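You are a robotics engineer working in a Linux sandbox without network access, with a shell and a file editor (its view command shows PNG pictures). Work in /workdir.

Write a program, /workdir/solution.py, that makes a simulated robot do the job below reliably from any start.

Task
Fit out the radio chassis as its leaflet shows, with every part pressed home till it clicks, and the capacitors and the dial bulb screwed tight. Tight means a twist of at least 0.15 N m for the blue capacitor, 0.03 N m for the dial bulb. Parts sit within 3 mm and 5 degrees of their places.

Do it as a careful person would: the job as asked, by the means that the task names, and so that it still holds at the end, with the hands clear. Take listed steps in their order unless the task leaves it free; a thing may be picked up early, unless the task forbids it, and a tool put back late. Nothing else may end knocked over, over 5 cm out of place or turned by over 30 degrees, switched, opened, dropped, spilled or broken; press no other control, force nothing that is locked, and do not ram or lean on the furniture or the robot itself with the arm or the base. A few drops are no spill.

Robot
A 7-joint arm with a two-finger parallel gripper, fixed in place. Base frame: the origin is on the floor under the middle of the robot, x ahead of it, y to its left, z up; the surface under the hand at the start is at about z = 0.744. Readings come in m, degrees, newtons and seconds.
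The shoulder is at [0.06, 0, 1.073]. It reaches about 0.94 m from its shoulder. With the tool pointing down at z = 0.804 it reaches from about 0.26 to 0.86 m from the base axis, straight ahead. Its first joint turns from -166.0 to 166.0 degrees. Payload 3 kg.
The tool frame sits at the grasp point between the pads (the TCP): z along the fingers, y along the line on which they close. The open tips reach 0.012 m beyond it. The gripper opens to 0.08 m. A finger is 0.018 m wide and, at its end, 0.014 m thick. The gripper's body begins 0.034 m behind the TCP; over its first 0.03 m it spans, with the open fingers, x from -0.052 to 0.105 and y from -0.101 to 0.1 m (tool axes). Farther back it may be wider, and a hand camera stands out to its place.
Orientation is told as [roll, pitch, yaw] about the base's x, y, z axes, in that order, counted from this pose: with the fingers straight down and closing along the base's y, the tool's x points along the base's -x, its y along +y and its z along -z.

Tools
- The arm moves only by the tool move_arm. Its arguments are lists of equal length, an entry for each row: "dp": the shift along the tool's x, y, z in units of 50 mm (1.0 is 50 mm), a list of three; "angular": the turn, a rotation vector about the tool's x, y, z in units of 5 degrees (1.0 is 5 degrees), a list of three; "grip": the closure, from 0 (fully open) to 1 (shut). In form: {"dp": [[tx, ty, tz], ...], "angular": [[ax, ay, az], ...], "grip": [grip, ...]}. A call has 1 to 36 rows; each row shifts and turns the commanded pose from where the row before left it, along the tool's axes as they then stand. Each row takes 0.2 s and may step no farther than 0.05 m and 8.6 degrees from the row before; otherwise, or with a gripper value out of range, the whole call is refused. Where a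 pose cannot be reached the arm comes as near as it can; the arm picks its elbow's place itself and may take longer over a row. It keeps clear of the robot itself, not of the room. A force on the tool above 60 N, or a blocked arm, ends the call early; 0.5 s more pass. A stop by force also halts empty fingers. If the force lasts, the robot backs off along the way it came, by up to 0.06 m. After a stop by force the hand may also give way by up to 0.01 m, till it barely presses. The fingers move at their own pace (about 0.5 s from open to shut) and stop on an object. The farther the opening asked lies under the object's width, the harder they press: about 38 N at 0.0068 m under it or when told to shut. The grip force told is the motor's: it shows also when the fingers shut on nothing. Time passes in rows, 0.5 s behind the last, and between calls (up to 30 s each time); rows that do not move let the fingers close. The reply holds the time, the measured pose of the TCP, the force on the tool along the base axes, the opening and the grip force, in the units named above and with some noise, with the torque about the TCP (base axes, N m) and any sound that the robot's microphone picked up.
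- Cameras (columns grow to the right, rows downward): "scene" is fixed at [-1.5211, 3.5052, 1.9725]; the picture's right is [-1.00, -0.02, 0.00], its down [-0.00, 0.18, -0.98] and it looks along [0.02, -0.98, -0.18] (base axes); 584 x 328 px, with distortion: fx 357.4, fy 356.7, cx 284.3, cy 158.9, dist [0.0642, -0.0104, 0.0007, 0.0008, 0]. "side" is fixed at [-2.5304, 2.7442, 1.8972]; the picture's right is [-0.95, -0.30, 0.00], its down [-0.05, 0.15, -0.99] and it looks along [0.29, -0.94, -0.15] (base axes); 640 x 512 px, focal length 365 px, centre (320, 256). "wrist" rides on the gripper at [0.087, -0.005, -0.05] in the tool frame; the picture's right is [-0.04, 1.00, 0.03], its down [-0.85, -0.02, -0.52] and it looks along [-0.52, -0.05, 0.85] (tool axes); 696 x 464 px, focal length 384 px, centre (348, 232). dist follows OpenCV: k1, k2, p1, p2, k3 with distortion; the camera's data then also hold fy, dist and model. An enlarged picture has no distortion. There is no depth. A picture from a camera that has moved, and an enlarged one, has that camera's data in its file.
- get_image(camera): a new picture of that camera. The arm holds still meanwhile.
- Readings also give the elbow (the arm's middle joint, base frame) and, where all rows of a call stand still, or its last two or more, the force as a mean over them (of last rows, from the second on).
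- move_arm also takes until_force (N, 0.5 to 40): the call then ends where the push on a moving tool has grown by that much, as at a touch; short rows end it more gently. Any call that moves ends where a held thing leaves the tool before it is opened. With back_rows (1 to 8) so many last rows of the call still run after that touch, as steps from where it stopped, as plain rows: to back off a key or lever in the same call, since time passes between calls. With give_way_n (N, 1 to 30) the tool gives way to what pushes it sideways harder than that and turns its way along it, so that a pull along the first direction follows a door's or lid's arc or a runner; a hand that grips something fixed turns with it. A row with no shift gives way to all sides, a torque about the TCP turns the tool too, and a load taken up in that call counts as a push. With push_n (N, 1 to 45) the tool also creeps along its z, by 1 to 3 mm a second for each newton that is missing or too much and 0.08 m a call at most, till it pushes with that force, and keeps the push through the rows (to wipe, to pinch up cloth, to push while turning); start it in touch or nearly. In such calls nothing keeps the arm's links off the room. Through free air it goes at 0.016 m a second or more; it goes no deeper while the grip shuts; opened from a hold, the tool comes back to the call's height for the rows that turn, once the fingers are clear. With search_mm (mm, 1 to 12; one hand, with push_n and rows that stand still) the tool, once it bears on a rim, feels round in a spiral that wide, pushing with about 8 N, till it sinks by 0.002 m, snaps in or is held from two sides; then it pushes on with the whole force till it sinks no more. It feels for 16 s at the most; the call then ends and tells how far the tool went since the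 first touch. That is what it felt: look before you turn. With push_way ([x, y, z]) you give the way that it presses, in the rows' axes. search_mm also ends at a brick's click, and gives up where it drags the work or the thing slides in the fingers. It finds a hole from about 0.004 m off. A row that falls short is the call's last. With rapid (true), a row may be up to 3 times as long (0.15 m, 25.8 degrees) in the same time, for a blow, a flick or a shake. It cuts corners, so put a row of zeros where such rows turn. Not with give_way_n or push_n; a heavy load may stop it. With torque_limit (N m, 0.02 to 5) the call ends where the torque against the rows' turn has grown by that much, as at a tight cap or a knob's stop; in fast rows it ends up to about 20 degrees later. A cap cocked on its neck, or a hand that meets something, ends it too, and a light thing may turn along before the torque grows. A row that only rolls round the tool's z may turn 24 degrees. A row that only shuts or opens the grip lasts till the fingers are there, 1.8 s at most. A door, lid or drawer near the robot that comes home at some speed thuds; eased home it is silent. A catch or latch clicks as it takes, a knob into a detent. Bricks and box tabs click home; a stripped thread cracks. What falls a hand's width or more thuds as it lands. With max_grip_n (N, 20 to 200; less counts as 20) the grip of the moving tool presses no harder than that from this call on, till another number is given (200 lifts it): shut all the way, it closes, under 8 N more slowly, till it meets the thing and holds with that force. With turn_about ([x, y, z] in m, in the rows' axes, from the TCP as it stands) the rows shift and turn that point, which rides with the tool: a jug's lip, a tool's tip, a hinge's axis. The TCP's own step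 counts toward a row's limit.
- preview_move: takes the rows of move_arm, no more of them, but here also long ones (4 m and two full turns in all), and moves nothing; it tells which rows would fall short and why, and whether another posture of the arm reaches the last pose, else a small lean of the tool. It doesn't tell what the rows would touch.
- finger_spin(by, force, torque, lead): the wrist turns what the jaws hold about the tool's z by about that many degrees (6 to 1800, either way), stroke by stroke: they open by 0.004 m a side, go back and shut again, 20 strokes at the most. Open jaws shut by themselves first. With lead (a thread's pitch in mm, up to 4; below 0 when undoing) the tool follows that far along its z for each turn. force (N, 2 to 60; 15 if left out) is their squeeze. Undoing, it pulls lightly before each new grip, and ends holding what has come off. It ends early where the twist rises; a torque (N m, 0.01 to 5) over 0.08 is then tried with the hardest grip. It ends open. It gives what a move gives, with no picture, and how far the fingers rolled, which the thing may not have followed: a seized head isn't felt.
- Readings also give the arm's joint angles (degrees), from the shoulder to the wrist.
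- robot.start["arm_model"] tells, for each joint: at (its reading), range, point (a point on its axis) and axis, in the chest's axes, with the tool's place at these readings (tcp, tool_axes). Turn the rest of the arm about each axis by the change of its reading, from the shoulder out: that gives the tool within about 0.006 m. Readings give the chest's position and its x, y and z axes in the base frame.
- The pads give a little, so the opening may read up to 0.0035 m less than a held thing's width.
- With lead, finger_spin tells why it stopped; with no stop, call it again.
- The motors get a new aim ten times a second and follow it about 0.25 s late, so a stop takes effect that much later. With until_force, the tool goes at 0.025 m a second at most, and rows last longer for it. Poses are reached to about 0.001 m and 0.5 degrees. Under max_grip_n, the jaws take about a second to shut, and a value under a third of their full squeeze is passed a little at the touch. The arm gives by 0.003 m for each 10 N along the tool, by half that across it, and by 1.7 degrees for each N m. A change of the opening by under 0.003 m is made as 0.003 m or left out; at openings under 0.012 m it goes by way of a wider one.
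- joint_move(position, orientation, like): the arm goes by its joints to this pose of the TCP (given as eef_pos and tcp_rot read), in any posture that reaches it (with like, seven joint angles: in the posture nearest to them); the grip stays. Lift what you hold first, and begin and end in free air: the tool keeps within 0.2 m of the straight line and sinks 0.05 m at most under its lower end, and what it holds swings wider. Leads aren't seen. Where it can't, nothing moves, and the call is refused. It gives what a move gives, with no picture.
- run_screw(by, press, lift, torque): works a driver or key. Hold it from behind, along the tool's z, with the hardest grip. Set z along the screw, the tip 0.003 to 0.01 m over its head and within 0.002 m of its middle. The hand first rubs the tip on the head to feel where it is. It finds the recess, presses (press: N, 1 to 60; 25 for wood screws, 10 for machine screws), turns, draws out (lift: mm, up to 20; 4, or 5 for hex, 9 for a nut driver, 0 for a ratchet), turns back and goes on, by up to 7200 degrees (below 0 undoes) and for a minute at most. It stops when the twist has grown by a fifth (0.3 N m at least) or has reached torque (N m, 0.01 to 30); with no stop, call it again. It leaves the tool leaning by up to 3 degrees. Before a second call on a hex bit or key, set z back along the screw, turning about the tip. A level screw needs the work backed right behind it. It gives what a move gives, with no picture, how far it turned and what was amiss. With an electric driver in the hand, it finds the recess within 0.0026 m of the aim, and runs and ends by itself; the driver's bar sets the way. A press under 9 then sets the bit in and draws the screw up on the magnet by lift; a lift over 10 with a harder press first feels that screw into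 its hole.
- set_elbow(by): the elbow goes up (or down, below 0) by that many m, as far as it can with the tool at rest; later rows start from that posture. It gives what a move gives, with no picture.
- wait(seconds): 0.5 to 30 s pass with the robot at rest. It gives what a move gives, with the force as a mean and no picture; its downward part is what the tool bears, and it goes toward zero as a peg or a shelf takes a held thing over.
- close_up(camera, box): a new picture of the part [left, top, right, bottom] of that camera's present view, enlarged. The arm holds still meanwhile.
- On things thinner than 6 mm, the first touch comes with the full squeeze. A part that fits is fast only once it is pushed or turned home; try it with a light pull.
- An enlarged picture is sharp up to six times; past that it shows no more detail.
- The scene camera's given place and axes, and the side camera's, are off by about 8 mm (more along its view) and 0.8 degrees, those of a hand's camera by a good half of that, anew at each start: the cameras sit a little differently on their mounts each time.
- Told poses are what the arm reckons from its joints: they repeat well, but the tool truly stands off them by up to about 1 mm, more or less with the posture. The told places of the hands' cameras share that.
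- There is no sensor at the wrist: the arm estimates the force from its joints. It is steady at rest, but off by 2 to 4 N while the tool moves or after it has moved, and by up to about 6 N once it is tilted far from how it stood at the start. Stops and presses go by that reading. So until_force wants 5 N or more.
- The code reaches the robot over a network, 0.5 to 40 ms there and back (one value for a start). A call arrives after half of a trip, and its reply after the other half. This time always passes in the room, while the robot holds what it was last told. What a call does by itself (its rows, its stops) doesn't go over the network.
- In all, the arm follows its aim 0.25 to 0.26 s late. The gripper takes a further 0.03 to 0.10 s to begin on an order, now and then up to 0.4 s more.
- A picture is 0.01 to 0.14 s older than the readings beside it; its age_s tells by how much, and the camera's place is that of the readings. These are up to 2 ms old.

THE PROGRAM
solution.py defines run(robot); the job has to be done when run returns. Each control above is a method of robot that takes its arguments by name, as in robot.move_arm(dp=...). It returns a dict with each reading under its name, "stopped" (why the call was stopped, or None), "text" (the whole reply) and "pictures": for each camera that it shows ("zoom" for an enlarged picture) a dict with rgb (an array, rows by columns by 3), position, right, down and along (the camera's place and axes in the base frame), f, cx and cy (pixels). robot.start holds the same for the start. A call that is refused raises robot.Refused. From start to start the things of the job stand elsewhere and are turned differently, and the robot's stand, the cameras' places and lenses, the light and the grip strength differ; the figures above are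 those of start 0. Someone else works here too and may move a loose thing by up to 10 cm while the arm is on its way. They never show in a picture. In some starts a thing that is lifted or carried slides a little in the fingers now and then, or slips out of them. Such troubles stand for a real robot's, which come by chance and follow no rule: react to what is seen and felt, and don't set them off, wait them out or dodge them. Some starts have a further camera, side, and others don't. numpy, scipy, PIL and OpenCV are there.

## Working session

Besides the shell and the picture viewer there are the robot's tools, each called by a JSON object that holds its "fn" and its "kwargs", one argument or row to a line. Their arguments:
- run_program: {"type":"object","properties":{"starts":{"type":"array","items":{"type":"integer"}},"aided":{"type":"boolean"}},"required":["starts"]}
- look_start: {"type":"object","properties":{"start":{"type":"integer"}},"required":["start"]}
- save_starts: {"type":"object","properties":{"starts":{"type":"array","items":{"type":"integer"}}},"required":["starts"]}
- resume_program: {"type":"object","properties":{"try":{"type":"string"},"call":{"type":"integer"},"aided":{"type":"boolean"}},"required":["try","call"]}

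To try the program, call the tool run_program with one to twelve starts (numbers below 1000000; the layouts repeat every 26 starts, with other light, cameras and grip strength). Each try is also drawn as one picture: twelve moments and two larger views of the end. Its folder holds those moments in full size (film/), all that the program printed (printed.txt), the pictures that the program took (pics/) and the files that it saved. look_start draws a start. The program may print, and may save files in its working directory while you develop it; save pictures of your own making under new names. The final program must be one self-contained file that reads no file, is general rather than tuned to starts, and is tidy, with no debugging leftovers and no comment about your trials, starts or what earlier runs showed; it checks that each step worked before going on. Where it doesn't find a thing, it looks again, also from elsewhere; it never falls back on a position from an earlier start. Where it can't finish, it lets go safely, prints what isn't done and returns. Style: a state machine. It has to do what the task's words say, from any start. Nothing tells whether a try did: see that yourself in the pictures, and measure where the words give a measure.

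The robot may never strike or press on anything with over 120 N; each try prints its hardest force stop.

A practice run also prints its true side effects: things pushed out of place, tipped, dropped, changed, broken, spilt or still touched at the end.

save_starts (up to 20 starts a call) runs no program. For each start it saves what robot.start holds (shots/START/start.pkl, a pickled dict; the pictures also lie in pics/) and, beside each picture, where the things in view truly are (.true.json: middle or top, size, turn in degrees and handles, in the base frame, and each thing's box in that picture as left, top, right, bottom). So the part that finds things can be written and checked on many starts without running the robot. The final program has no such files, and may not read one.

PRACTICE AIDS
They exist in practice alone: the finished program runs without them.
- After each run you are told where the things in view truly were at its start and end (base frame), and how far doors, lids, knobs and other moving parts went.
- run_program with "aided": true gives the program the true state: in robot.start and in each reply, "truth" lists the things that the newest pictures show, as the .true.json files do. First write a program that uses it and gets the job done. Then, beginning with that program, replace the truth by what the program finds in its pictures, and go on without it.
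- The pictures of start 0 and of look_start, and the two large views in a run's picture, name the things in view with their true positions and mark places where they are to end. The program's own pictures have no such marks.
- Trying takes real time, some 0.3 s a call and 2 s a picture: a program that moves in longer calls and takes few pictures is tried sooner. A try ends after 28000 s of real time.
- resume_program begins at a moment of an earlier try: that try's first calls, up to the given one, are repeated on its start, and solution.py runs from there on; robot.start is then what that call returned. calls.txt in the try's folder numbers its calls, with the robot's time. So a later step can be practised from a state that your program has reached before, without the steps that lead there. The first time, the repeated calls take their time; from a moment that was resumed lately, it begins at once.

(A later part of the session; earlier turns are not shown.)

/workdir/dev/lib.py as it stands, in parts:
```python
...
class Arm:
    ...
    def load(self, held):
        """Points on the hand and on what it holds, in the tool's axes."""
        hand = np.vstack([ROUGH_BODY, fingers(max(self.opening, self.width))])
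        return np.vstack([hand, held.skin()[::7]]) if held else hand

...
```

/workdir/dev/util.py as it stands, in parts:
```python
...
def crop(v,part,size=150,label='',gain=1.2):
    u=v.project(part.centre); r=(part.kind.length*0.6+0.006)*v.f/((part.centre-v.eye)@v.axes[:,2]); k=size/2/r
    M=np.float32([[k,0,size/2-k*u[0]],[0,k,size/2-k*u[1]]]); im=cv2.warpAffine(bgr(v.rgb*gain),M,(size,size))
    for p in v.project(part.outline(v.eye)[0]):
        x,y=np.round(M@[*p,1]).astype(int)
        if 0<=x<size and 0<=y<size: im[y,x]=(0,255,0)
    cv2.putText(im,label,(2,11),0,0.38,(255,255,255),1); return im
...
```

View /workdir/runs/048_start229/film.png

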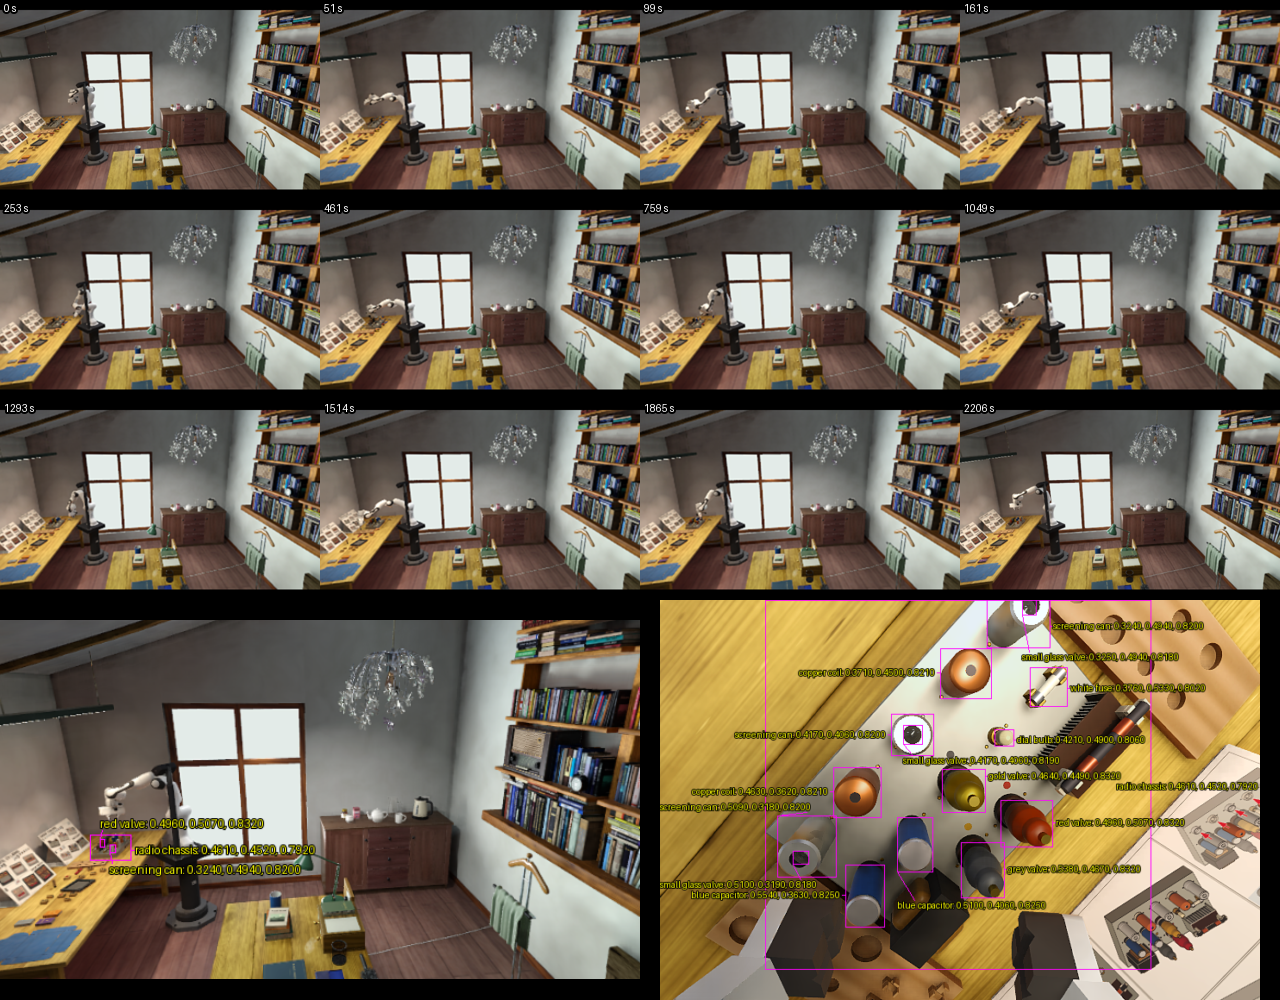

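```bash
cd /workdir && cat > dev/ends.py <<'E'
import sys,glob
from PIL import Image, ImageDraw
ds=sorted(glob.glob(f'runs/{sys.argv[1]}_start*'))
W,H=540,360
m=Image.new('RGB',(W*3,H*((len(ds)+2)//3)))
for i,d in enumerate(ds):
    im=Image.open(d+'/film.png').crop((660,600,1260,1000)).resize((W,H),Image.LANCZOS)
    ImageDraw.Draw(im).rectangle((0,0,90,14),fill='black');ImageDraw.Draw(im).text((3,1),d[5:],fill='white')
    m.paste(im,(W*(i%3),H*(i//3)))
m.save('pics/ends.png')
E
python3 dev/ends.py 048; head -c 700 runs/048_start228/calls.txt; echo; grep -m4 finger_spin runs/048_start228/calls.txt | cut -c1-400; grep -c -i snap runs/048_start228/calls.txt
```

```text
1 1.7 s move_arm
2 2.9 s move_arm
3 3.9 s wait
4 3.9 s get_image
5 6.6 s move_arm
6 7.6 s wait
7 7.6 s get_image
8 12.2 s move_arm
9 13.2 s wait
10 13.2 s get_image
11 17.2 s move_arm
12 18.2 s wait
13 18.2 s get_image
14 20.6 s move_arm
15 21.6 s wait
16 21.6 s get_image
17 23.9 s move_arm
18 24.9 s wait
19 25.0 s get_image
20 29.0 s move_arm
21 30.1 s wait
22 30.1 s get_image
23 32.4 s move_arm
24 33.4 s wait
25 33.5 s get_image
26 35.4 s move_arm
27 36.4 s wait
28 36.4 s get_image
29 39.6 s move_arm
30 40.6 s wait
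31 40.6 s get_image
32 46.8 s move_arm
33 47.8 s wait
34 47.8 s get_image
35 51.2 s move_arm
36 52.2 s wait
37 52.2 s get_image
38 54.0 s move_arm
39 55.0 s wait
40 55.1 s get_i
187 313.8 s finger_spin
188 325.1 s finger_spin
302 547.9 s finger_spin
303 560.4 s finger_spin
0
```

View /workdir/pics/ends.png

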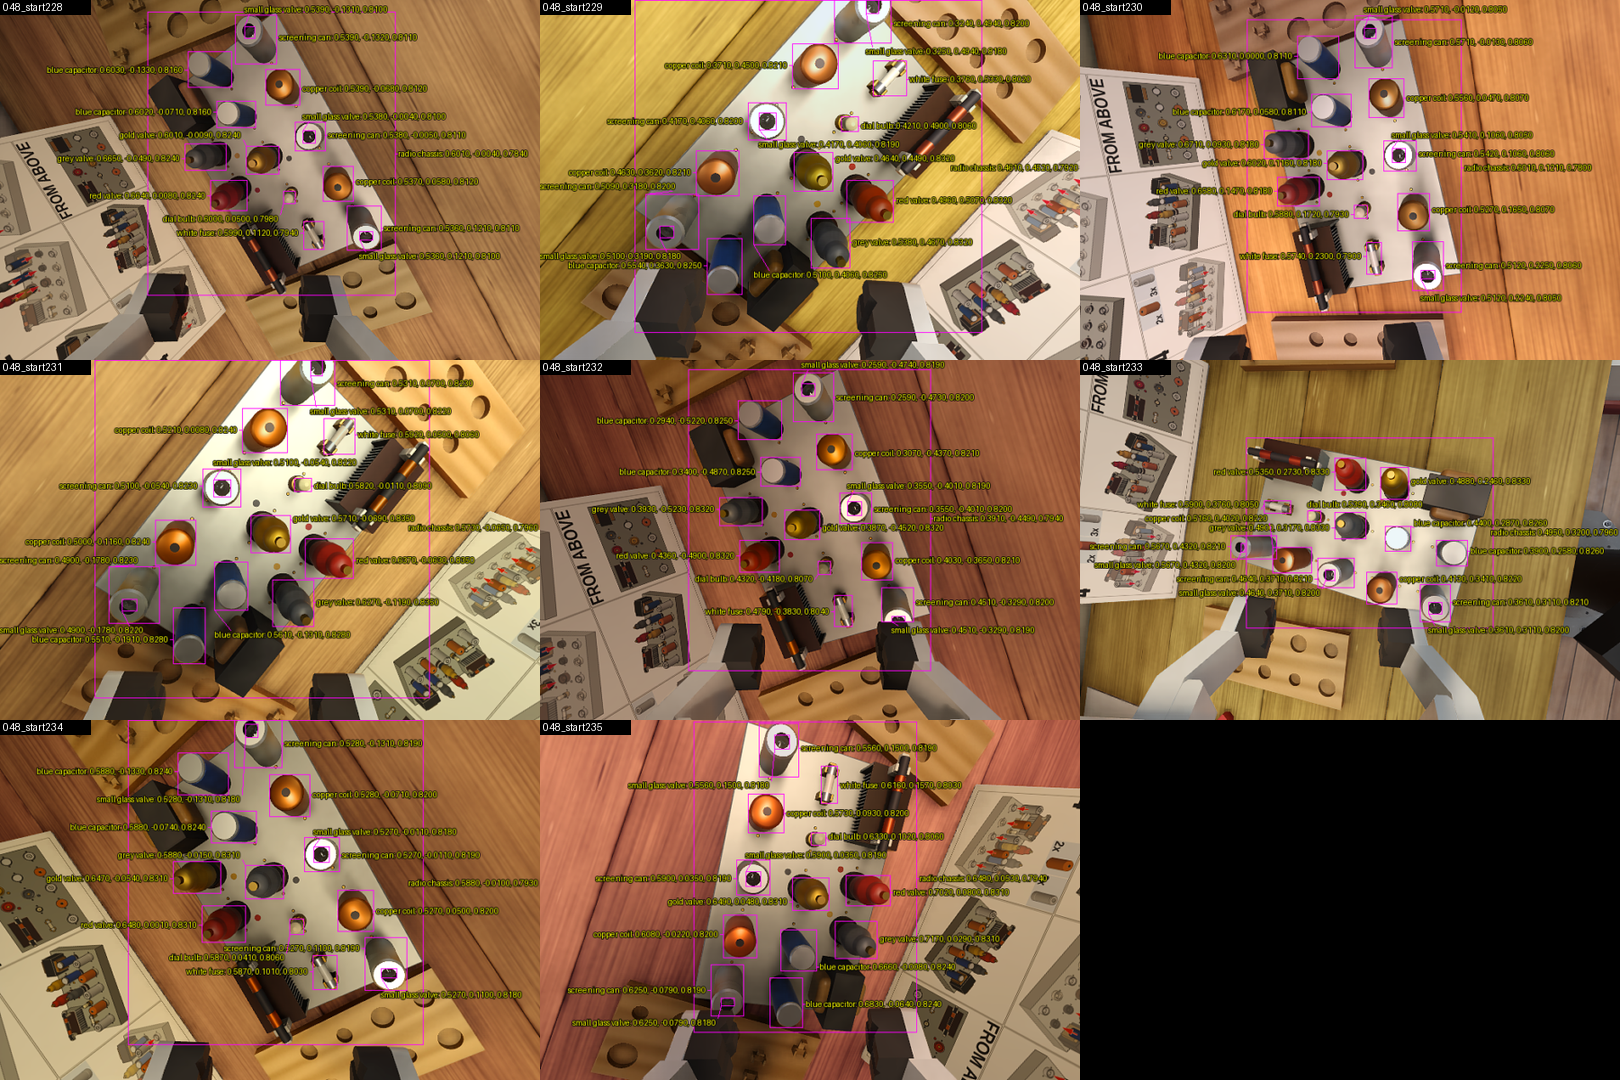

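```bash
cd /workdir && export OMP_NUM_THREADS=1 && cat > dev/leaves.py <<'E'
import sys,glob,json,os
import numpy as np
from PIL import Image, ImageDraw
ds=sorted(glob.glob(f'runs/{sys.argv[1]}_start*'))
W,H=400,300
m=Image.new('RGB',(W*4,H*((len(ds)+3)//4)))
for i,d in enumerate(ds):
    fs=sorted(glob.glob(d+'/pics/*_wrist.json'),key=lambda f:int(os.path.basename(f).split('_')[0]))
    pick=None
    for k,f in enumerate(fs):
        j=json.load(open(f)); j=j.get('camera',j) if isinstance(j.get('camera'),dict) else j
        a=np.array(j['along']);p=np.array(j['position'])
        if k>14 and p[2]<1.02: break
        pick=f
    im=Image.open(pick.replace('.json','.png')).crop((228,100,508,310)).resize((W,H),Image.LANCZOS)
    ImageDraw.Draw(im).rectangle((0,0,90,14),fill='black');ImageDraw.Draw(im).text((3,1),d[5:],fill='white')
    m.paste(im,(W*(i%4),H*(i//4)))
m.save('pics/leaves.png')
E
python3 dev/leaves.py 048; grep -n -A4 "^SOCKETS" src/20_chassis.py
```

```text
7:SOCKETS = {"valve": [(5, 0), (45.8, 64), (-12.2, 64)],
8-           "capacitor": [(68, 0), (130, 0)],
9-           "glass": [(-128, -64), (0, -64), (128, -64)],
10-           "coil": [(-64, -64), (64, -64)],
11-           "bulb": [(-55, 0)]}
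```

View /workdir/pics/leaves.png

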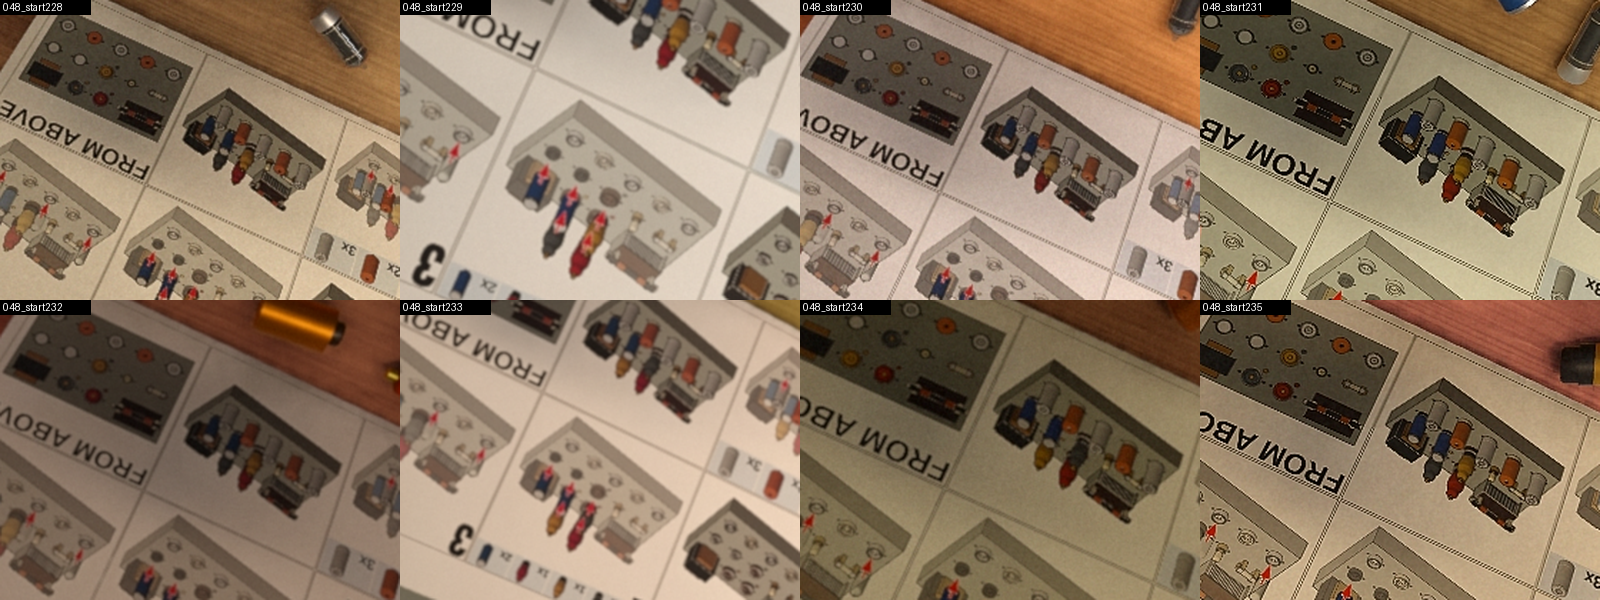

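```bash
cd /workdir && cat > dev/measure.py <<'E'
"""stdin: start | chassis x y z yaw | 15 triples (mm) in the reply's order: 3 valves, 3 glass, 3 cans, 2 coils, 2 caps, bulb, fuse"""
import sys, numpy as np
S={"v":[(5,0),(45.8,64),(-12.2,64)],"k":[(68,0),(130,0)],"g":[(-128,-64),(0,-64),(128,-64)],"c":[(-64,-64),(64,-64)],"b":[(-55,0)],"f":[(-118,0)]}
S["n"]=S["g"]; order="vvvgggnnncckkbf"
Z={"v":40.3,"g":26.5,"n":27.6,"c":28.6,"k":32.8,"b":13.6,"f":10.2}
for line in sys.stdin:
    a=np.array(line.replace('|',' ').replace(',',' ').split(),float)
    st,c,yaw,P=int(a[0]),a[1:4],a[4],a[5:].reshape(-1,3)
    z=(P[:,0]-c[0])+1j*(P[:,1]-c[1]); t=.96*np.exp(1j*np.radians(yaw))
    d=np.array([min((complex(*s) for s in S[k]),key=lambda s:abs(s*t-p)) for k,p in zip(order,z)])
    assert len({(k,x) for k,x in zip(order,d)})==15
    t=(np.conj(d)@z)/(np.conj(d)@d)
    dz=P[:,2]-c[2]-abs(t)*np.array([Z[k] for k in order])
    print(st,'scale %.3f yawdiff %.1f max xy %.1f mm, max z %.1f mm'%(abs(t),(np.degrees(np.angle(t))-yaw+180)%360-180,abs(d*t-z).max(),abs(dz).max()))
E
python3 dev/measure.py <<'E'
228|601 -4 784 -89|664 8 824,665 -49 824,601 -9 824,538 -4 810,539 -131 810,536 121 810,536 121 811,538 -5 811,539 -132 811,537 58 812,539 -68 812,602 -71 816,603 -133 816,600 50 798,599 112 794
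229|461 452 792 -44|496 507 832,538 467 832,464 449 832,325 494 818,510 319 818,417 406 819,324 494 820,417 406 820,509 318 820,371 450 821,463 362 821,554 363 825,510 406 825,421 490 806,376 533 802
230|601 121 780 -76|658 147 818,671 93 818,602 116 818,541 106 805,512 224 805,571 -12 805,512 225 806,542 106 806,571 -13 806,527 165 807,556 47 807,617 58 811,631 0 811,588 172 793,574 230 790
231|573 -65 796 -100|637 -63 835,627 -119 835,571 -69 835,510 -54 822,490 -178 822,531 70 822,531 70 823,510 -54 823,490 -178 823,521 8 824,500 -116 824,561 -131 828,551 -191 828,582 -11 809,592 50 806
232|391 -449 794 -143|436 -490 832,393 -523 832,387 -452 832,259 -474 819,355 -401 819,451 -329 819,451 -329 820,355 -401 820,259 -473 820,307 -437 821,403 -365 821,294 -522 825,340 -487 825,432 -418 807,479 -383 804
233|495 320 796 -150|535 273 833,488 246 833,490 317 833,361 311 820,567 432 820,464 371 820,567 432 821,464 371 821,361 311 821,516 402 822,413 341 822,440 287 826,390 258 826,539 346 808,590 376 805
234|588 -10 793 -90|648 1 831,647 -54 831,588 -15 831,527 110 818,528 -131 818,527 -11 818,527 110 819,527 -11 819,528 -131 819,527 50 820,528 -71 820,588 -74 824,588 -133 824,587 41 806,587 101 803
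235|648 53 794 -73|702 80 831,717 29 831,649 48 831,590 35 819,556 150 818,625 -79 818,556 150 819,590 35 819,625 -79 819,608 -22 820,573 93 820,666 -8 824,683 -64 824,633 102 806,616 157 803
E
```

```text
228 scale 0.987 yawdiff -0.2 max xy 1.0 mm, max z 0.6 mm
229 scale 0.995 yawdiff 0.4 max xy 1.1 mm, max z 0.6 mm
230 scale 0.956 yawdiff -0.0 max xy 0.9 mm, max z 0.5 mm
231 scale 0.985 yawdiff 0.4 max xy 1.5 mm, max z 0.7 mm
232 scale 0.937 yawdiff -0.1 max xy 0.9 mm, max z 0.4 mm
233 scale 0.936 yawdiff 0.6 max xy 1.3 mm, max z 0.8 mm
234 scale 0.943 yawdiff 0.3 max xy 1.9 mm, max z 0.4 mm
235 scale 0.935 yawdiff -0.2 max xy 1.6 mm, max z 0.8 mm
```

{"fn": "run_program", "kwargs": {
  "starts": [236,237,238,239,240,241,242,243]
}}

```text
start 236: the program ran to its end; ended at 1893 s after 1155 calls; force stops 0; side effects: none; picture: runs/049_start236/film.png
truly, at the start (base frame, m): radio chassis middle [0.42, 0.546, 0.782], turned -48.0 degrees; red valve middle [0.261, 0.487, 0.748], turned -114.0 degrees; grey valve middle [0.202, 0.716, 0.782], turned -166.0 degrees; screening can middle [0.402, 0.257, 0.748], turned 83.0 degrees; screening can middle [0.777, 0.309, 0.748], turned -117.0 degrees; copper coil middle [0.154, 0.787, 0.747], turned -75.0 degrees; blue capacitor middle [0.656, 0.23, 0.745], turned -19.0 degrees; blue capacitor middle [0.518, 0.386, 0.745], turned 52.0 degrees; dial bulb middle [0.367, 0.38, 0.738], turned -3.0 degrees; white fuse middle [0.673, 0.412, 0.76], turned 136.0 degrees; black aerial rod middle [0.709, 0.45, 0.76], turned 136.0 degrees
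truly, at the end (base frame, m): radio chassis middle [0.402, 0.53, 0.782], turned -52.0 degrees; red valve middle [0.444, 0.578, 0.821], turned 119.0 degrees; grey valve middle [0.479, 0.534, 0.821], turned -168.0 degrees; gold valve middle [0.405, 0.526, 0.821], turned -49.0 degrees; small glass valve middle [0.431, 0.394, 0.808], turned 120.0 degrees; small glass valve middle [0.276, 0.589, 0.809], turned -123.0 degrees; small glass valve middle [0.354, 0.492, 0.808], turned -128.0 degrees; screening can middle [0.276, 0.589, 0.809], turned -30.0 degrees; screening can middle [0.354, 0.491, 0.809], turned -28.0 degrees; screening can middle [0.431, 0.394, 0.809], turned -101.0 degrees; copper coil middle [0.315, 0.54, 0.81], turned -33.0 degrees; copper coil middle [0.392, 0.443, 0.81], turned -25.0 degrees; blue capacitor middle [0.444, 0.478, 0.814], turned -61.0 degrees; blue capacitor middle [0.481, 0.431, 0.814], turned -150.0 degrees; dial bulb middle [0.369, 0.572, 0.795], turned 174.0 degrees; white fuse middle [0.331, 0.62, 0.792], turned -52.0 degrees
All parts are fitted.

start 237: the program ran to its end; ended at 1831 s after 1120 calls; force stops 0; side effects: none; picture: runs/049_start237/film.png
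truly, at the start (base frame, m): radio chassis middle [0.504, 0.471, 0.781], turned -52.0 degrees; small glass valve middle [0.406, 0.332, 0.741], turned 162.0 degrees; screening can middle [0.699, 0.137, 0.747], turned -61.0 degrees; screening can middle [0.542, 0.132, 0.747], turned -74.0 degrees; screening can middle [0.7, 0.452, 0.747], turned -162.0 degrees; copper coil middle [0.279, 0.654, 0.77], turned -111.0 degrees; copper coil middle [0.219, 0.718, 0.746], turned 40.0 degrees; blue capacitor middle [0.746, 0.193, 0.744], turned 146.0 degrees; blue capacitor middle [0.493, 0.211, 0.744], turned 130.0 degrees; dial bulb middle [0.849, 0.274, 0.737], turned -87.0 degrees; white fuse middle [0.727, 0.344, 0.759], turned 139.0 degrees; black aerial rod middle [0.761, 0.384, 0.759], turned 139.0 degrees
truly, at the end (base frame, m): radio chassis middle [0.503, 0.47, 0.781], turned -52.0 degrees; red valve middle [0.545, 0.517, 0.819], turned 25.0 degrees; grey valve middle [0.579, 0.473, 0.819], turned -32.0 degrees; gold valve middle [0.506, 0.466, 0.819], turned -68.0 degrees; small glass valve middle [0.454, 0.431, 0.806], turned -97.0 degrees; small glass valve middle [0.53, 0.334, 0.807], turned -176.0 degrees; small glass valve middle [0.378, 0.529, 0.806], turned 11.0 degrees; screening can middle [0.378, 0.529, 0.807], turned -63.0 degrees; screening can middle [0.454, 0.432, 0.807], turned -32.0 degrees; screening can middle [0.531, 0.334, 0.807], turned -121.0 degrees; copper coil middle [0.416, 0.48, 0.808], turned -88.0 degrees; copper coil middle [0.493, 0.383, 0.808], turned -53.0 degrees; blue capacitor middle [0.544, 0.418, 0.812], turned 112.0 degrees; blue capacitor middle [0.581, 0.371, 0.812], turned 148.0 degrees; dial bulb middle [0.47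, 0.511, 0.794], turned 51.0 degrees; white fuse middle [0.433, 0.559, 0.791], turned -52.0 degrees
press: the part does not click
press: the part does not click
press: the part does not click
All parts are fitted.

start 238: the program ran to its end; ended at 1699 s after 1085 calls; force stops 0; side effects: none; picture: runs/049_start238/film.png
truly, at the start (base frame, m): radio chassis middle [0.499, -0.413, 0.781], turned 51.0 degrees; red valve middle [0.35, -0.171, 0.747], turned 151.0 degrees; gold valve middle [0.702, -0.231, 0.781], turned 92.0 degrees; grey valve middle [0.367, -0.279, 0.747], turned 150.0 degrees; small glass valve middle [0.294, -0.193, 0.741], turned 3.0 degrees; small glass valve middle [0.589, -0.029, 0.741], turned -27.0 degrees; small glass valve middle [0.533, -0.04, 0.741], turned 118.0 degrees; screening can middle [0.308, -0.286, 0.747], turned 110.0 degrees; copper coil middle [0.386, -0.11, 0.746], turned 23.0 degrees; copper coil middle [0.622, -0.241, 0.77], turned 133.0 degrees; letter e block middle [0.64, -0.008, 0.743], turned -129.0 degrees; valve holder middle [0.638, -0.216, 0.738], turned -130.0 degrees
truly, at the end (base frame, m): radio chassis middle [0.498, -0.413, 0.781], turned 51.0 degrees; red valve middle [0.442, -0.382, 0.82], turned 157.0 degrees; gold valve middle [0.478, -0.338, 0.82], turned 50.0 degrees; grey valve middle [0.501, -0.409, 0.82], turned -155.0 degrees; small glass valve middle [0.466, -0.549, 0.807], turned 103.0 degrees; small glass valve middle [0.627, -0.356, 0.807], turned -4.0 degrees; small glass valve middle [0.546, -0.453, 0.807], turned -119.0 degrees; screening can middle [0.467, -0.55, 0.808], turned -161.0 degrees; screening can middle [0.547, -0.453, 0.808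], turned 70.0 degrees; screening can middle [0.626, -0.356, 0.808], turned -148.0 degrees; copper coil middle [0.587, -0.404, 0.809], turned 167.0 degrees; copper coil middle [0.507, -0.501, 0.809], turned -174.0 degrees; blue capacitor middle [0.579, -0.314, 0.813], turned 144.0 degrees; blue capacitor middle [0.54, -0.361, 0.813], turned 126.0 degrees; dial bulb middle [0.464, -0.455, 0.794], turned 16.0 degrees; white fuse middle [0.424, -0.503, 0.791], turned 51.0 degrees
screening can: it is not seen between the fingers
press: the part does not click
press: the part does not click
press: the part does not click
All parts are fitted.

start 239: the program ran to its end; ended at 1818 s after 1165 calls; force stops 0; side effects: none; picture: runs/049_start239/film.png
truly, at the start (base frame, m): radio chassis middle [0.415, 0.207, 0.787], turned 6.0 degrees; red valve middle [0.533, 0.4, 0.787], turned -73.0 degrees; grey valve middle [0.367, 0.499, 0.752], turned -129.0 degrees; gold valve middle [0.54, 0.531, 0.753], turned 4.0 degrees; small glass valve middle [0.412, 0.527, 0.746], turned -87.0 degrees; small glass valve middle [0.65, 0.584, 0.746], turned -27.0 degrees; small glass valve middle [0.721, 0.34, 0.746], turned -92.0 degrees; screening can middle [0.391, -0.01, 0.752], turned 53.0 degrees; screening can middle [0.68, 0.106, 0.752], turned 95.0 degrees; screening can middle [0.401, 0.069, 0.752], turned -170.0 degrees; copper coil middle [0.432, 0.364, 0.752], turned -150.0 degrees; copper coil middle [0.65, 0.18, 0.752], turned 9.0 degrees; blue capacitor middle [0.879, -0.058, 0.75], turned -3.0 degrees; blue capacitor middle [0.602, 0.065, 0.75], turned -39.0 degrees; dial bulb middle [0.659, -0.147, 0.743], turned -41.0 degrees;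 white fuse middle [0.668, -0.052, 0.765], turned 104.0 degrees
truly, at the end (base frame, m): radio chassis middle [0.413, 0.205, 0.787], turned 6.0 degrees; red valve middle [0.396, 0.267, 0.826], turned 179.0 degrees; grey valve middle [0.452, 0.272, 0.826], turned -111.0 degrees; gold valve middle [0.418, 0.206, 0.826], turned 67.0 degrees; small glass valve middle [0.294, 0.13, 0.813], turned -76.0 degrees; small glass valve middle [0.545, 0.154, 0.813], turned -80.0 degrees; small glass valve middle [0.42, 0.143, 0.813], turned -37.0 degrees; screening can middle [0.294, 0.13, 0.814], turned -101.0 degrees; screening can middle [0.42, 0.143, 0.814], turned -168.0 degrees; screening can middle [0.545, 0.155, 0.814], turned -47.0 degrees; copper coil middle [0.357, 0.137, 0.815], turned -113.0 degrees; copper coil middle [0.482, 0.149, 0.815], turned -39.0 degrees; blue capacitor middle [0.541, 0.218, 0.819], turned 162.0 degrees; blue capacitor middle [0.48, 0.212, 0.819], turned 130.0 degrees; dial bulb middle [0.36, 0.2, 0.8], turned 77.0 degrees; white fuse middle [0.298, 0.194, 0.797], turned 6.0 degrees
press: the part does not click
press: the part does not click
All parts are fitted.

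start 240: the program ran to its end; ended at 1877 s after 1159 calls; force stops 0; side effects: none; picture: runs/049_start240/film.png
truly, at the start (base frame, m): radio chassis middle [0.627, 0.053, 0.794], turned -79.0 degrees; grey valve middle [0.756, 0.175, 0.76], turned -143.0 degrees; screening can middle [0.44, -0.022, 0.76], turned 24.0 degrees; screening can middle [0.435, 0.075, 0.76], turned -142.0 degrees; screening can middle [0.642, -0.324, 0.76], turned 10.0 degrees; blue capacitor middle [0.808, -0.247, 0.758], turned -79.0 degrees; blue capacitor middle [0.527, -0.248, 0.758], turned -152.0 degrees; dial bulb middle [0.508, -0.121, 0.751], turned 65.0 degrees; white fuse middle [0.755, -0.162, 0.772], turned 102.0 degrees; black aerial rod middle [0.805, -0.151, 0.772], turned 102.0 degrees; parts holder middle [0.703, -0.172, 0.76], turned -78.0 degrees
truly, at the end (base frame, m): radio chassis middle [0.626, 0.053, 0.794], turned -79.0 degrees; red valve middle [0.684, 0.076, 0.832], turned -161.0 degrees; gold valve middle [0.695, 0.022, 0.832], turned -150.0 degrees; grey valve middle [0.627, 0.048, 0.832], turned -84.0 degrees; small glass valve middle [0.566, 0.041, 0.819], turned -67.0 degrees; small glass valve middle [0.542, 0.161, 0.819], turned 158.0 degrees; small glass valve middle [0.59, -0.079, 0.819], turned -167.0 degrees; screening can middle [0.542, 0.161, 0.82], turned -136.0 degrees; screening can middle [0.566, 0.041, 0.82], turned -118.0 degrees; screening can middle [0.59, -0.079, 0.82], turned 171.0 degrees; copper coil middle [0.554, 0.101, 0.821], turned -105.0 degrees; copper coil middle [0.578, -0.019, 0.821], turned -116.0 degrees; blue capacitor middle [0.65, -0.069, 0.825], turned 46.0 degrees; blue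 capacitor middle [0.639, -0.011, 0.825], turned -155.0 degrees; dial bulb middle [0.616, 0.104, 0.807], turned -158.0 degrees; white fuse middle [0.604, 0.164, 0.804], turned 101.0 degrees
press: the part does not click
press: the part does not click
All parts are fitted.

start 241: the program ran to its end; ended at 1943 s after 1227 calls; force stops 0; side effects: none; picture: runs/049_start241/film.png
truly, at the start (base frame, m): radio chassis middle [0.644, -0.126, 0.795], turned 80.0 degrees; red valve middle [0.505, 0.172, 0.762], turned 106.0 degrees; gold valve middle [0.823, 0.039, 0.762], turned -129.0 degrees; grey valve middle [0.566, 0.181, 0.762], turned 98.0 degrees; small glass valve middle [0.583, 0.26, 0.756], turned 148.0 degrees; small glass valve middle [0.529, 0.04, 0.756], turned 46.0 degrees; small glass valve middle [0.519, 0.106, 0.756], turned 126.0 degrees; screening can middle [0.462, -0.286, 0.762], turned 57.0 degrees; copper coil middle [0.537, 0.269, 0.761], turned 142.0 degrees; copper coil middle [0.502, -0.101, 0.761], turned 167.0 degrees; blue capacitor middle [0.783, -0.274, 0.76], turned -151.0 degrees; dial bulb middle [0.463, -0.215, 0.753], turned 122.0 degrees; white fuse middle [0.672, -0.377, 0.774], turned 90.0 degrees; black aerial rod middle [0.722, -0.377, 0.774], turned 90.0 degrees; valve holder middle [0.708, 0.139, 0.754], turned -99.0 degrees; letter b block middle [0.692, 0.262, 0.757], turned -121.0 degrees
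truly, at the end (base frame, m): radio chassis middle [0.644, -0.125, 0.795], turned 81.0 degrees; red valve middle [0.583, -0.126, 0.833], turned -153.0 degrees; gold valve middle [0.592, -0.072, 0.833], turned -145.0 degrees; grey valve middle [0.645, -0.12, 0.833], turned -145.0 degrees; small glass valve middle [0.722, -0.016, 0.82], turned -175.0 degrees; small glass valve middle [0.704, -0.135, 0.82], turned 163.0 degrees; small glass valve middle [0.684, -0.254, 0.82], turned 105.0 degrees; screening can middle [0.684, -0.254, 0.821], turned -169.0 degrees; screening can middle [0.703, -0.135, 0.821], turned 160.0 degrees; screening can middle [0.723, -0.016, 0.821], turned 176.0 degrees; copper coil middle [0.693, -0.194, 0.822], turned -111.0 degrees; copper coil middle [0.713, -0.075, 0.822], turned 178.0 degrees; blue capacitor middle [0.654, -0.062, 0.826], turned -69.0 degrees; blue capacitor middle [0.664, -0.004, 0.826], turned -97.0 degrees; dial bulb middle [0.635, -0.176, 0.808], turned -1.0 degrees; white fuse middle [0.626, -0.235, 0.805], turned 81.0 degrees
press: the part does not click
press: the part does not click
All parts are fitted.

start 242: the program ran to its end; ended at 1881 s after 1191 calls; force stops 0; side effects: none; picture: runs/049_start242/film.png
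truly, at the start (base frame, m): radio chassis middle [0.587, -0.012, 0.783], turned -90.0 degrees; red valve middle [0.695, 0.426, 0.75], turned -104.0 degrees; grey valve middle [0.599, 0.326, 0.783], turned -41.0 degrees; small glass valve middle [0.712, 0.055, 0.744], turned 72.0 degrees; small glass valve middle [0.759, 0.138, 0.744], turned 146.0 degrees; screening can middle [0.576, -0.379, 0.75], turned 4.0 degrees; screening can middle [0.461, -0.139, 0.75], turned -91.0 degrees; screening can middle [0.417, -0.047, 0.75], turned -23.0 degrees; copper coil middle [0.651, 0.326, 0.772], turned -117.0 degrees; copper coil middle [0.44, 0.243, 0.75], turned -138.0 degrees; blue capacitor middle [0.46, -0.316, 0.748], turned -48.0 degrees; blue capacitor middle [0.743, -0.097, 0.748], turned 176.0 degrees; dial bulb middle [0.676, -0.343, 0.741], turned -131.0 degrees; white fuse middle [0.687, -0.251, 0.762], turned 89.0 degrees; black aerial rod middle [0.738, -0.251, 0.762], turned 89.0 degrees; parts holder middle [0.636, -0.25, 0.749], turned -91.0 degrees
truly, at the end (base frame, m): radio chassis middle [0.556, -0.01, 0.783], turned -92.0 degrees; red valve middle [0.616, -0.001, 0.82], turned 55.0 degrees; grey valve middle [0.614, -0.055, 0.82], turned -158.0 degrees; gold valve middle [0.556, -0.015, 0.82], turned -141.0 degrees; small glass valve middle [0.492, -0.128, 0.808], turned 128.0 degrees; small glass valve middle [0.496, -0.008, 0.808], turned -132.0 degrees; small glass valve middle [0.499, 0.111, 0.808], turned -131.0 degrees; screening can middle [0.499, 0.111, 0.809], turned -149.0 degrees; screening can middle [0.496, -0.009, 0.809], turned 15.0 degrees; screening can middle [0.492, -0.129, 0.809], turned 142.0 degrees; copper coil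 middle [0.498, 0.051, 0.81], turned -117.0 degrees; copper coil middle [0.494, -0.069, 0.81], turned -99.0 degrees; blue capacitor middle [0.554, -0.074, 0.813], turned 168.0 degrees; blue capacitor middle [0.552, -0.132, 0.813], turned 143.0 degrees; dial bulb middle [0.557, 0.041, 0.796], turned 142.0 degrees; white fuse middle [0.559, 0.1, 0.793], turned 88.0 degrees
pick: stopped in row 5: the held thing left the tool; the commanded pose is now the measured one
All parts are fitted.

start 243: the program ran to its end; ended at 1791 s after 1160 calls; force stops 0; side effects: none; picture: runs/049_start243/film.png
truly, at the start (base frame, m): radio chassis middle [0.621, 0.061, 0.794], turned -80.0 degrees; red valve middle [0.46, 0.148, 0.76], turned 128.0 degrees; grey valve middle [0.732, 0.426, 0.761], turned 24.0 degrees; gold valve middle [0.49, 0.392, 0.76], turned 45.0 degrees; small glass valve middle [0.771, 0.172, 0.755], turned -178.0 degrees; small glass valve middle [0.773, 0.341, 0.755], turned 146.0 degrees; small glass valve middle [0.727, 0.222, 0.755], turned -120.0 degrees; screening can middle [0.468, -0.159, 0.76], turned 131.0 degrees; screening can middle [0.624, -0.328, 0.76], turned -33.0 degrees; screening can middle [0.743, -0.354, 0.76], turned -150.0 degrees; copper coil middle [0.794, 0.042, 0.76], turned -104.0 degrees; copper coil middle [0.477, 0.289, 0.783], turned 51.0 degrees; blue capacitor middle [0.426, 0.05, 0.758], turned -147.0 degrees; blue capacitor middle [0.454, -0.023, 0.758], turned 136.0 degrees; dial bulb middle [0.753, -0.282, 0.751], turned 98.0 degrees; white fuse middle [0.746, -0.178, 0.772], turned 91.0 degrees
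truly, at the end (base frame, m): radio chassis middle [0.621, 0.061, 0.794], turned -80.0 degrees; red valve middle [0.678, 0.083, 0.831], turned -50.0 degrees; grey valve middle [0.688, 0.029, 0.831], turned -127.0 degrees; gold valve middle [0.622, 0.056, 0.831], turned -126.0 degrees; small glass valve middle [0.562, 0.051, 0.819], turned -160.0 degrees; small glass valve middle [0.54, 0.169, 0.819], turned 177.0 degrees; small glass valve middle [0.583, -0.068, 0.819], turned -173.0 degrees; screening can middle [0.54, 0.169, 0.82], turned -155.0 degrees; screening can middle [0.561, 0.05, 0.82], turned -134.0 degrees; screening can middle [0.583, -0.068, 0.82], turned 146.0 degrees; copper coil middle [0.572, -0.009, 0.82], turned 142.0 degrees; copper coil middle [0.551, 0.11, 0.82], turned 37.0 degrees; blue capacitor middle [0.643, -0.059, 0.824], turned 12.0 degrees; blue capacitor middle [0.632, -0.002, 0.824], turned -113.0 degrees; dial bulb middle [0.612, 0.112, 0.806], turned 110.0 degrees; white fuse middle [0.601, 0.17, 0.803], turned -80.0 degrees
coil: it is not seen between the fingers
press: the part does not click
press: the part does not click
All parts are fitted.
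```

```bash
cd /workdir && python3 dev/ends.py 049 && python3 dev/leaves.py 049 && python3 dev/measure.py <<'E'
236|402 530 782 -52|444 578 821,479 534 821,405 526 821,431 394 808,276 589 809,354 492 808,276 589 809,354 491 809,431 394 809,315 540 810,392 443 810,444 478 814,481 431 814,369 572 795,331 620 792
237|503 470 781 -52|545 517 819,579 473 819,506 466 819,454 431 806,530 334 807,378 529 806,378 529 807,454 432 807,531 334 807,416 480 808,493 383 808,544 418 812,581 371 812,470 511 794,433 559 791
238|498 -413 781 51|442 -382 820,478 -338 820,501 -409 820,466 -549 807,627 -356 807,546 -453 807,467 -550 808,547 -453 808,626 -356 808,587 -404 809,507 -501 809,579 -314 813,540 -361 813,464 -455 794,424 -503 791
239|413 205 787 6|396 267 826,452 272 826,418 206 826,294 130 813,545 154 813,420 143 813,294 130 814,420 143 814,545 155 814,357 137 815,482 149 815,541 218 819,480 212 819,360 200 800,298 194 797
240|626 53 794 -79|684 76 832,695 22 832,627 48 832,566 41 819,542 161 819,590 -79 819,542 161 820,566 41 820,590 -79 820,554 101 821,578 -19 821,650 -69 825,639 -11 825,616 104 807,604 164 804
241|644 -125 795 81|583 -126 833,592 -72 833,645 -120 833,722 -16 820,704 -135 820,684 -254 820,684 -254 821,703 -135 821,723 -16 821,693 -194 822,713 -75 822,654 -62 826,664 -4 826,635 -176 808,626 -235 805
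242|556 -10 783 -92|616 -1 820,614 -55 820,556 -15 820,492 -128 808,496 -8 808,499 111 808,499 111 809,496 -9 809,492 -129 809,498 51 810,494 -69 810,554 -74 813,552 -132 813,557 41 796,559 100 793
243|621 61 794 -80|678 83 831,688 29 831,622 56 831,562 51 819,540 169 819,583 -68 819,540 169 820,561 50 820,583 -68 820,572 -9 820,551 110 820,643 -59 824,632 -2 824,612 112 806,601 170 803
E
```

```text
236 scale 0.972 yawdiff 0.5 max xy 1.0 mm, max z 1.2 mm
237 scale 0.967 yawdiff 0.1 max xy 0.9 mm, max z 1.0 mm
238 scale 0.982 yawdiff -0.4 max xy 1.2 mm, max z 0.6 mm
239 scale 0.984 yawdiff -0.3 max xy 1.3 mm, max z 0.6 mm
240 scale 0.957 yawdiff 0.3 max xy 0.7 mm, max z 0.5 mm
241 scale 0.941 yawdiff -0.4 max xy 1.0 mm, max z 0.4 mm
242 scale 0.937 yawdiff 0.4 max xy 1.0 mm, max z 0.8 mm
243 scale 0.941 yawdiff 0.2 max xy 0.8 mm, max z 0.9 mm
```

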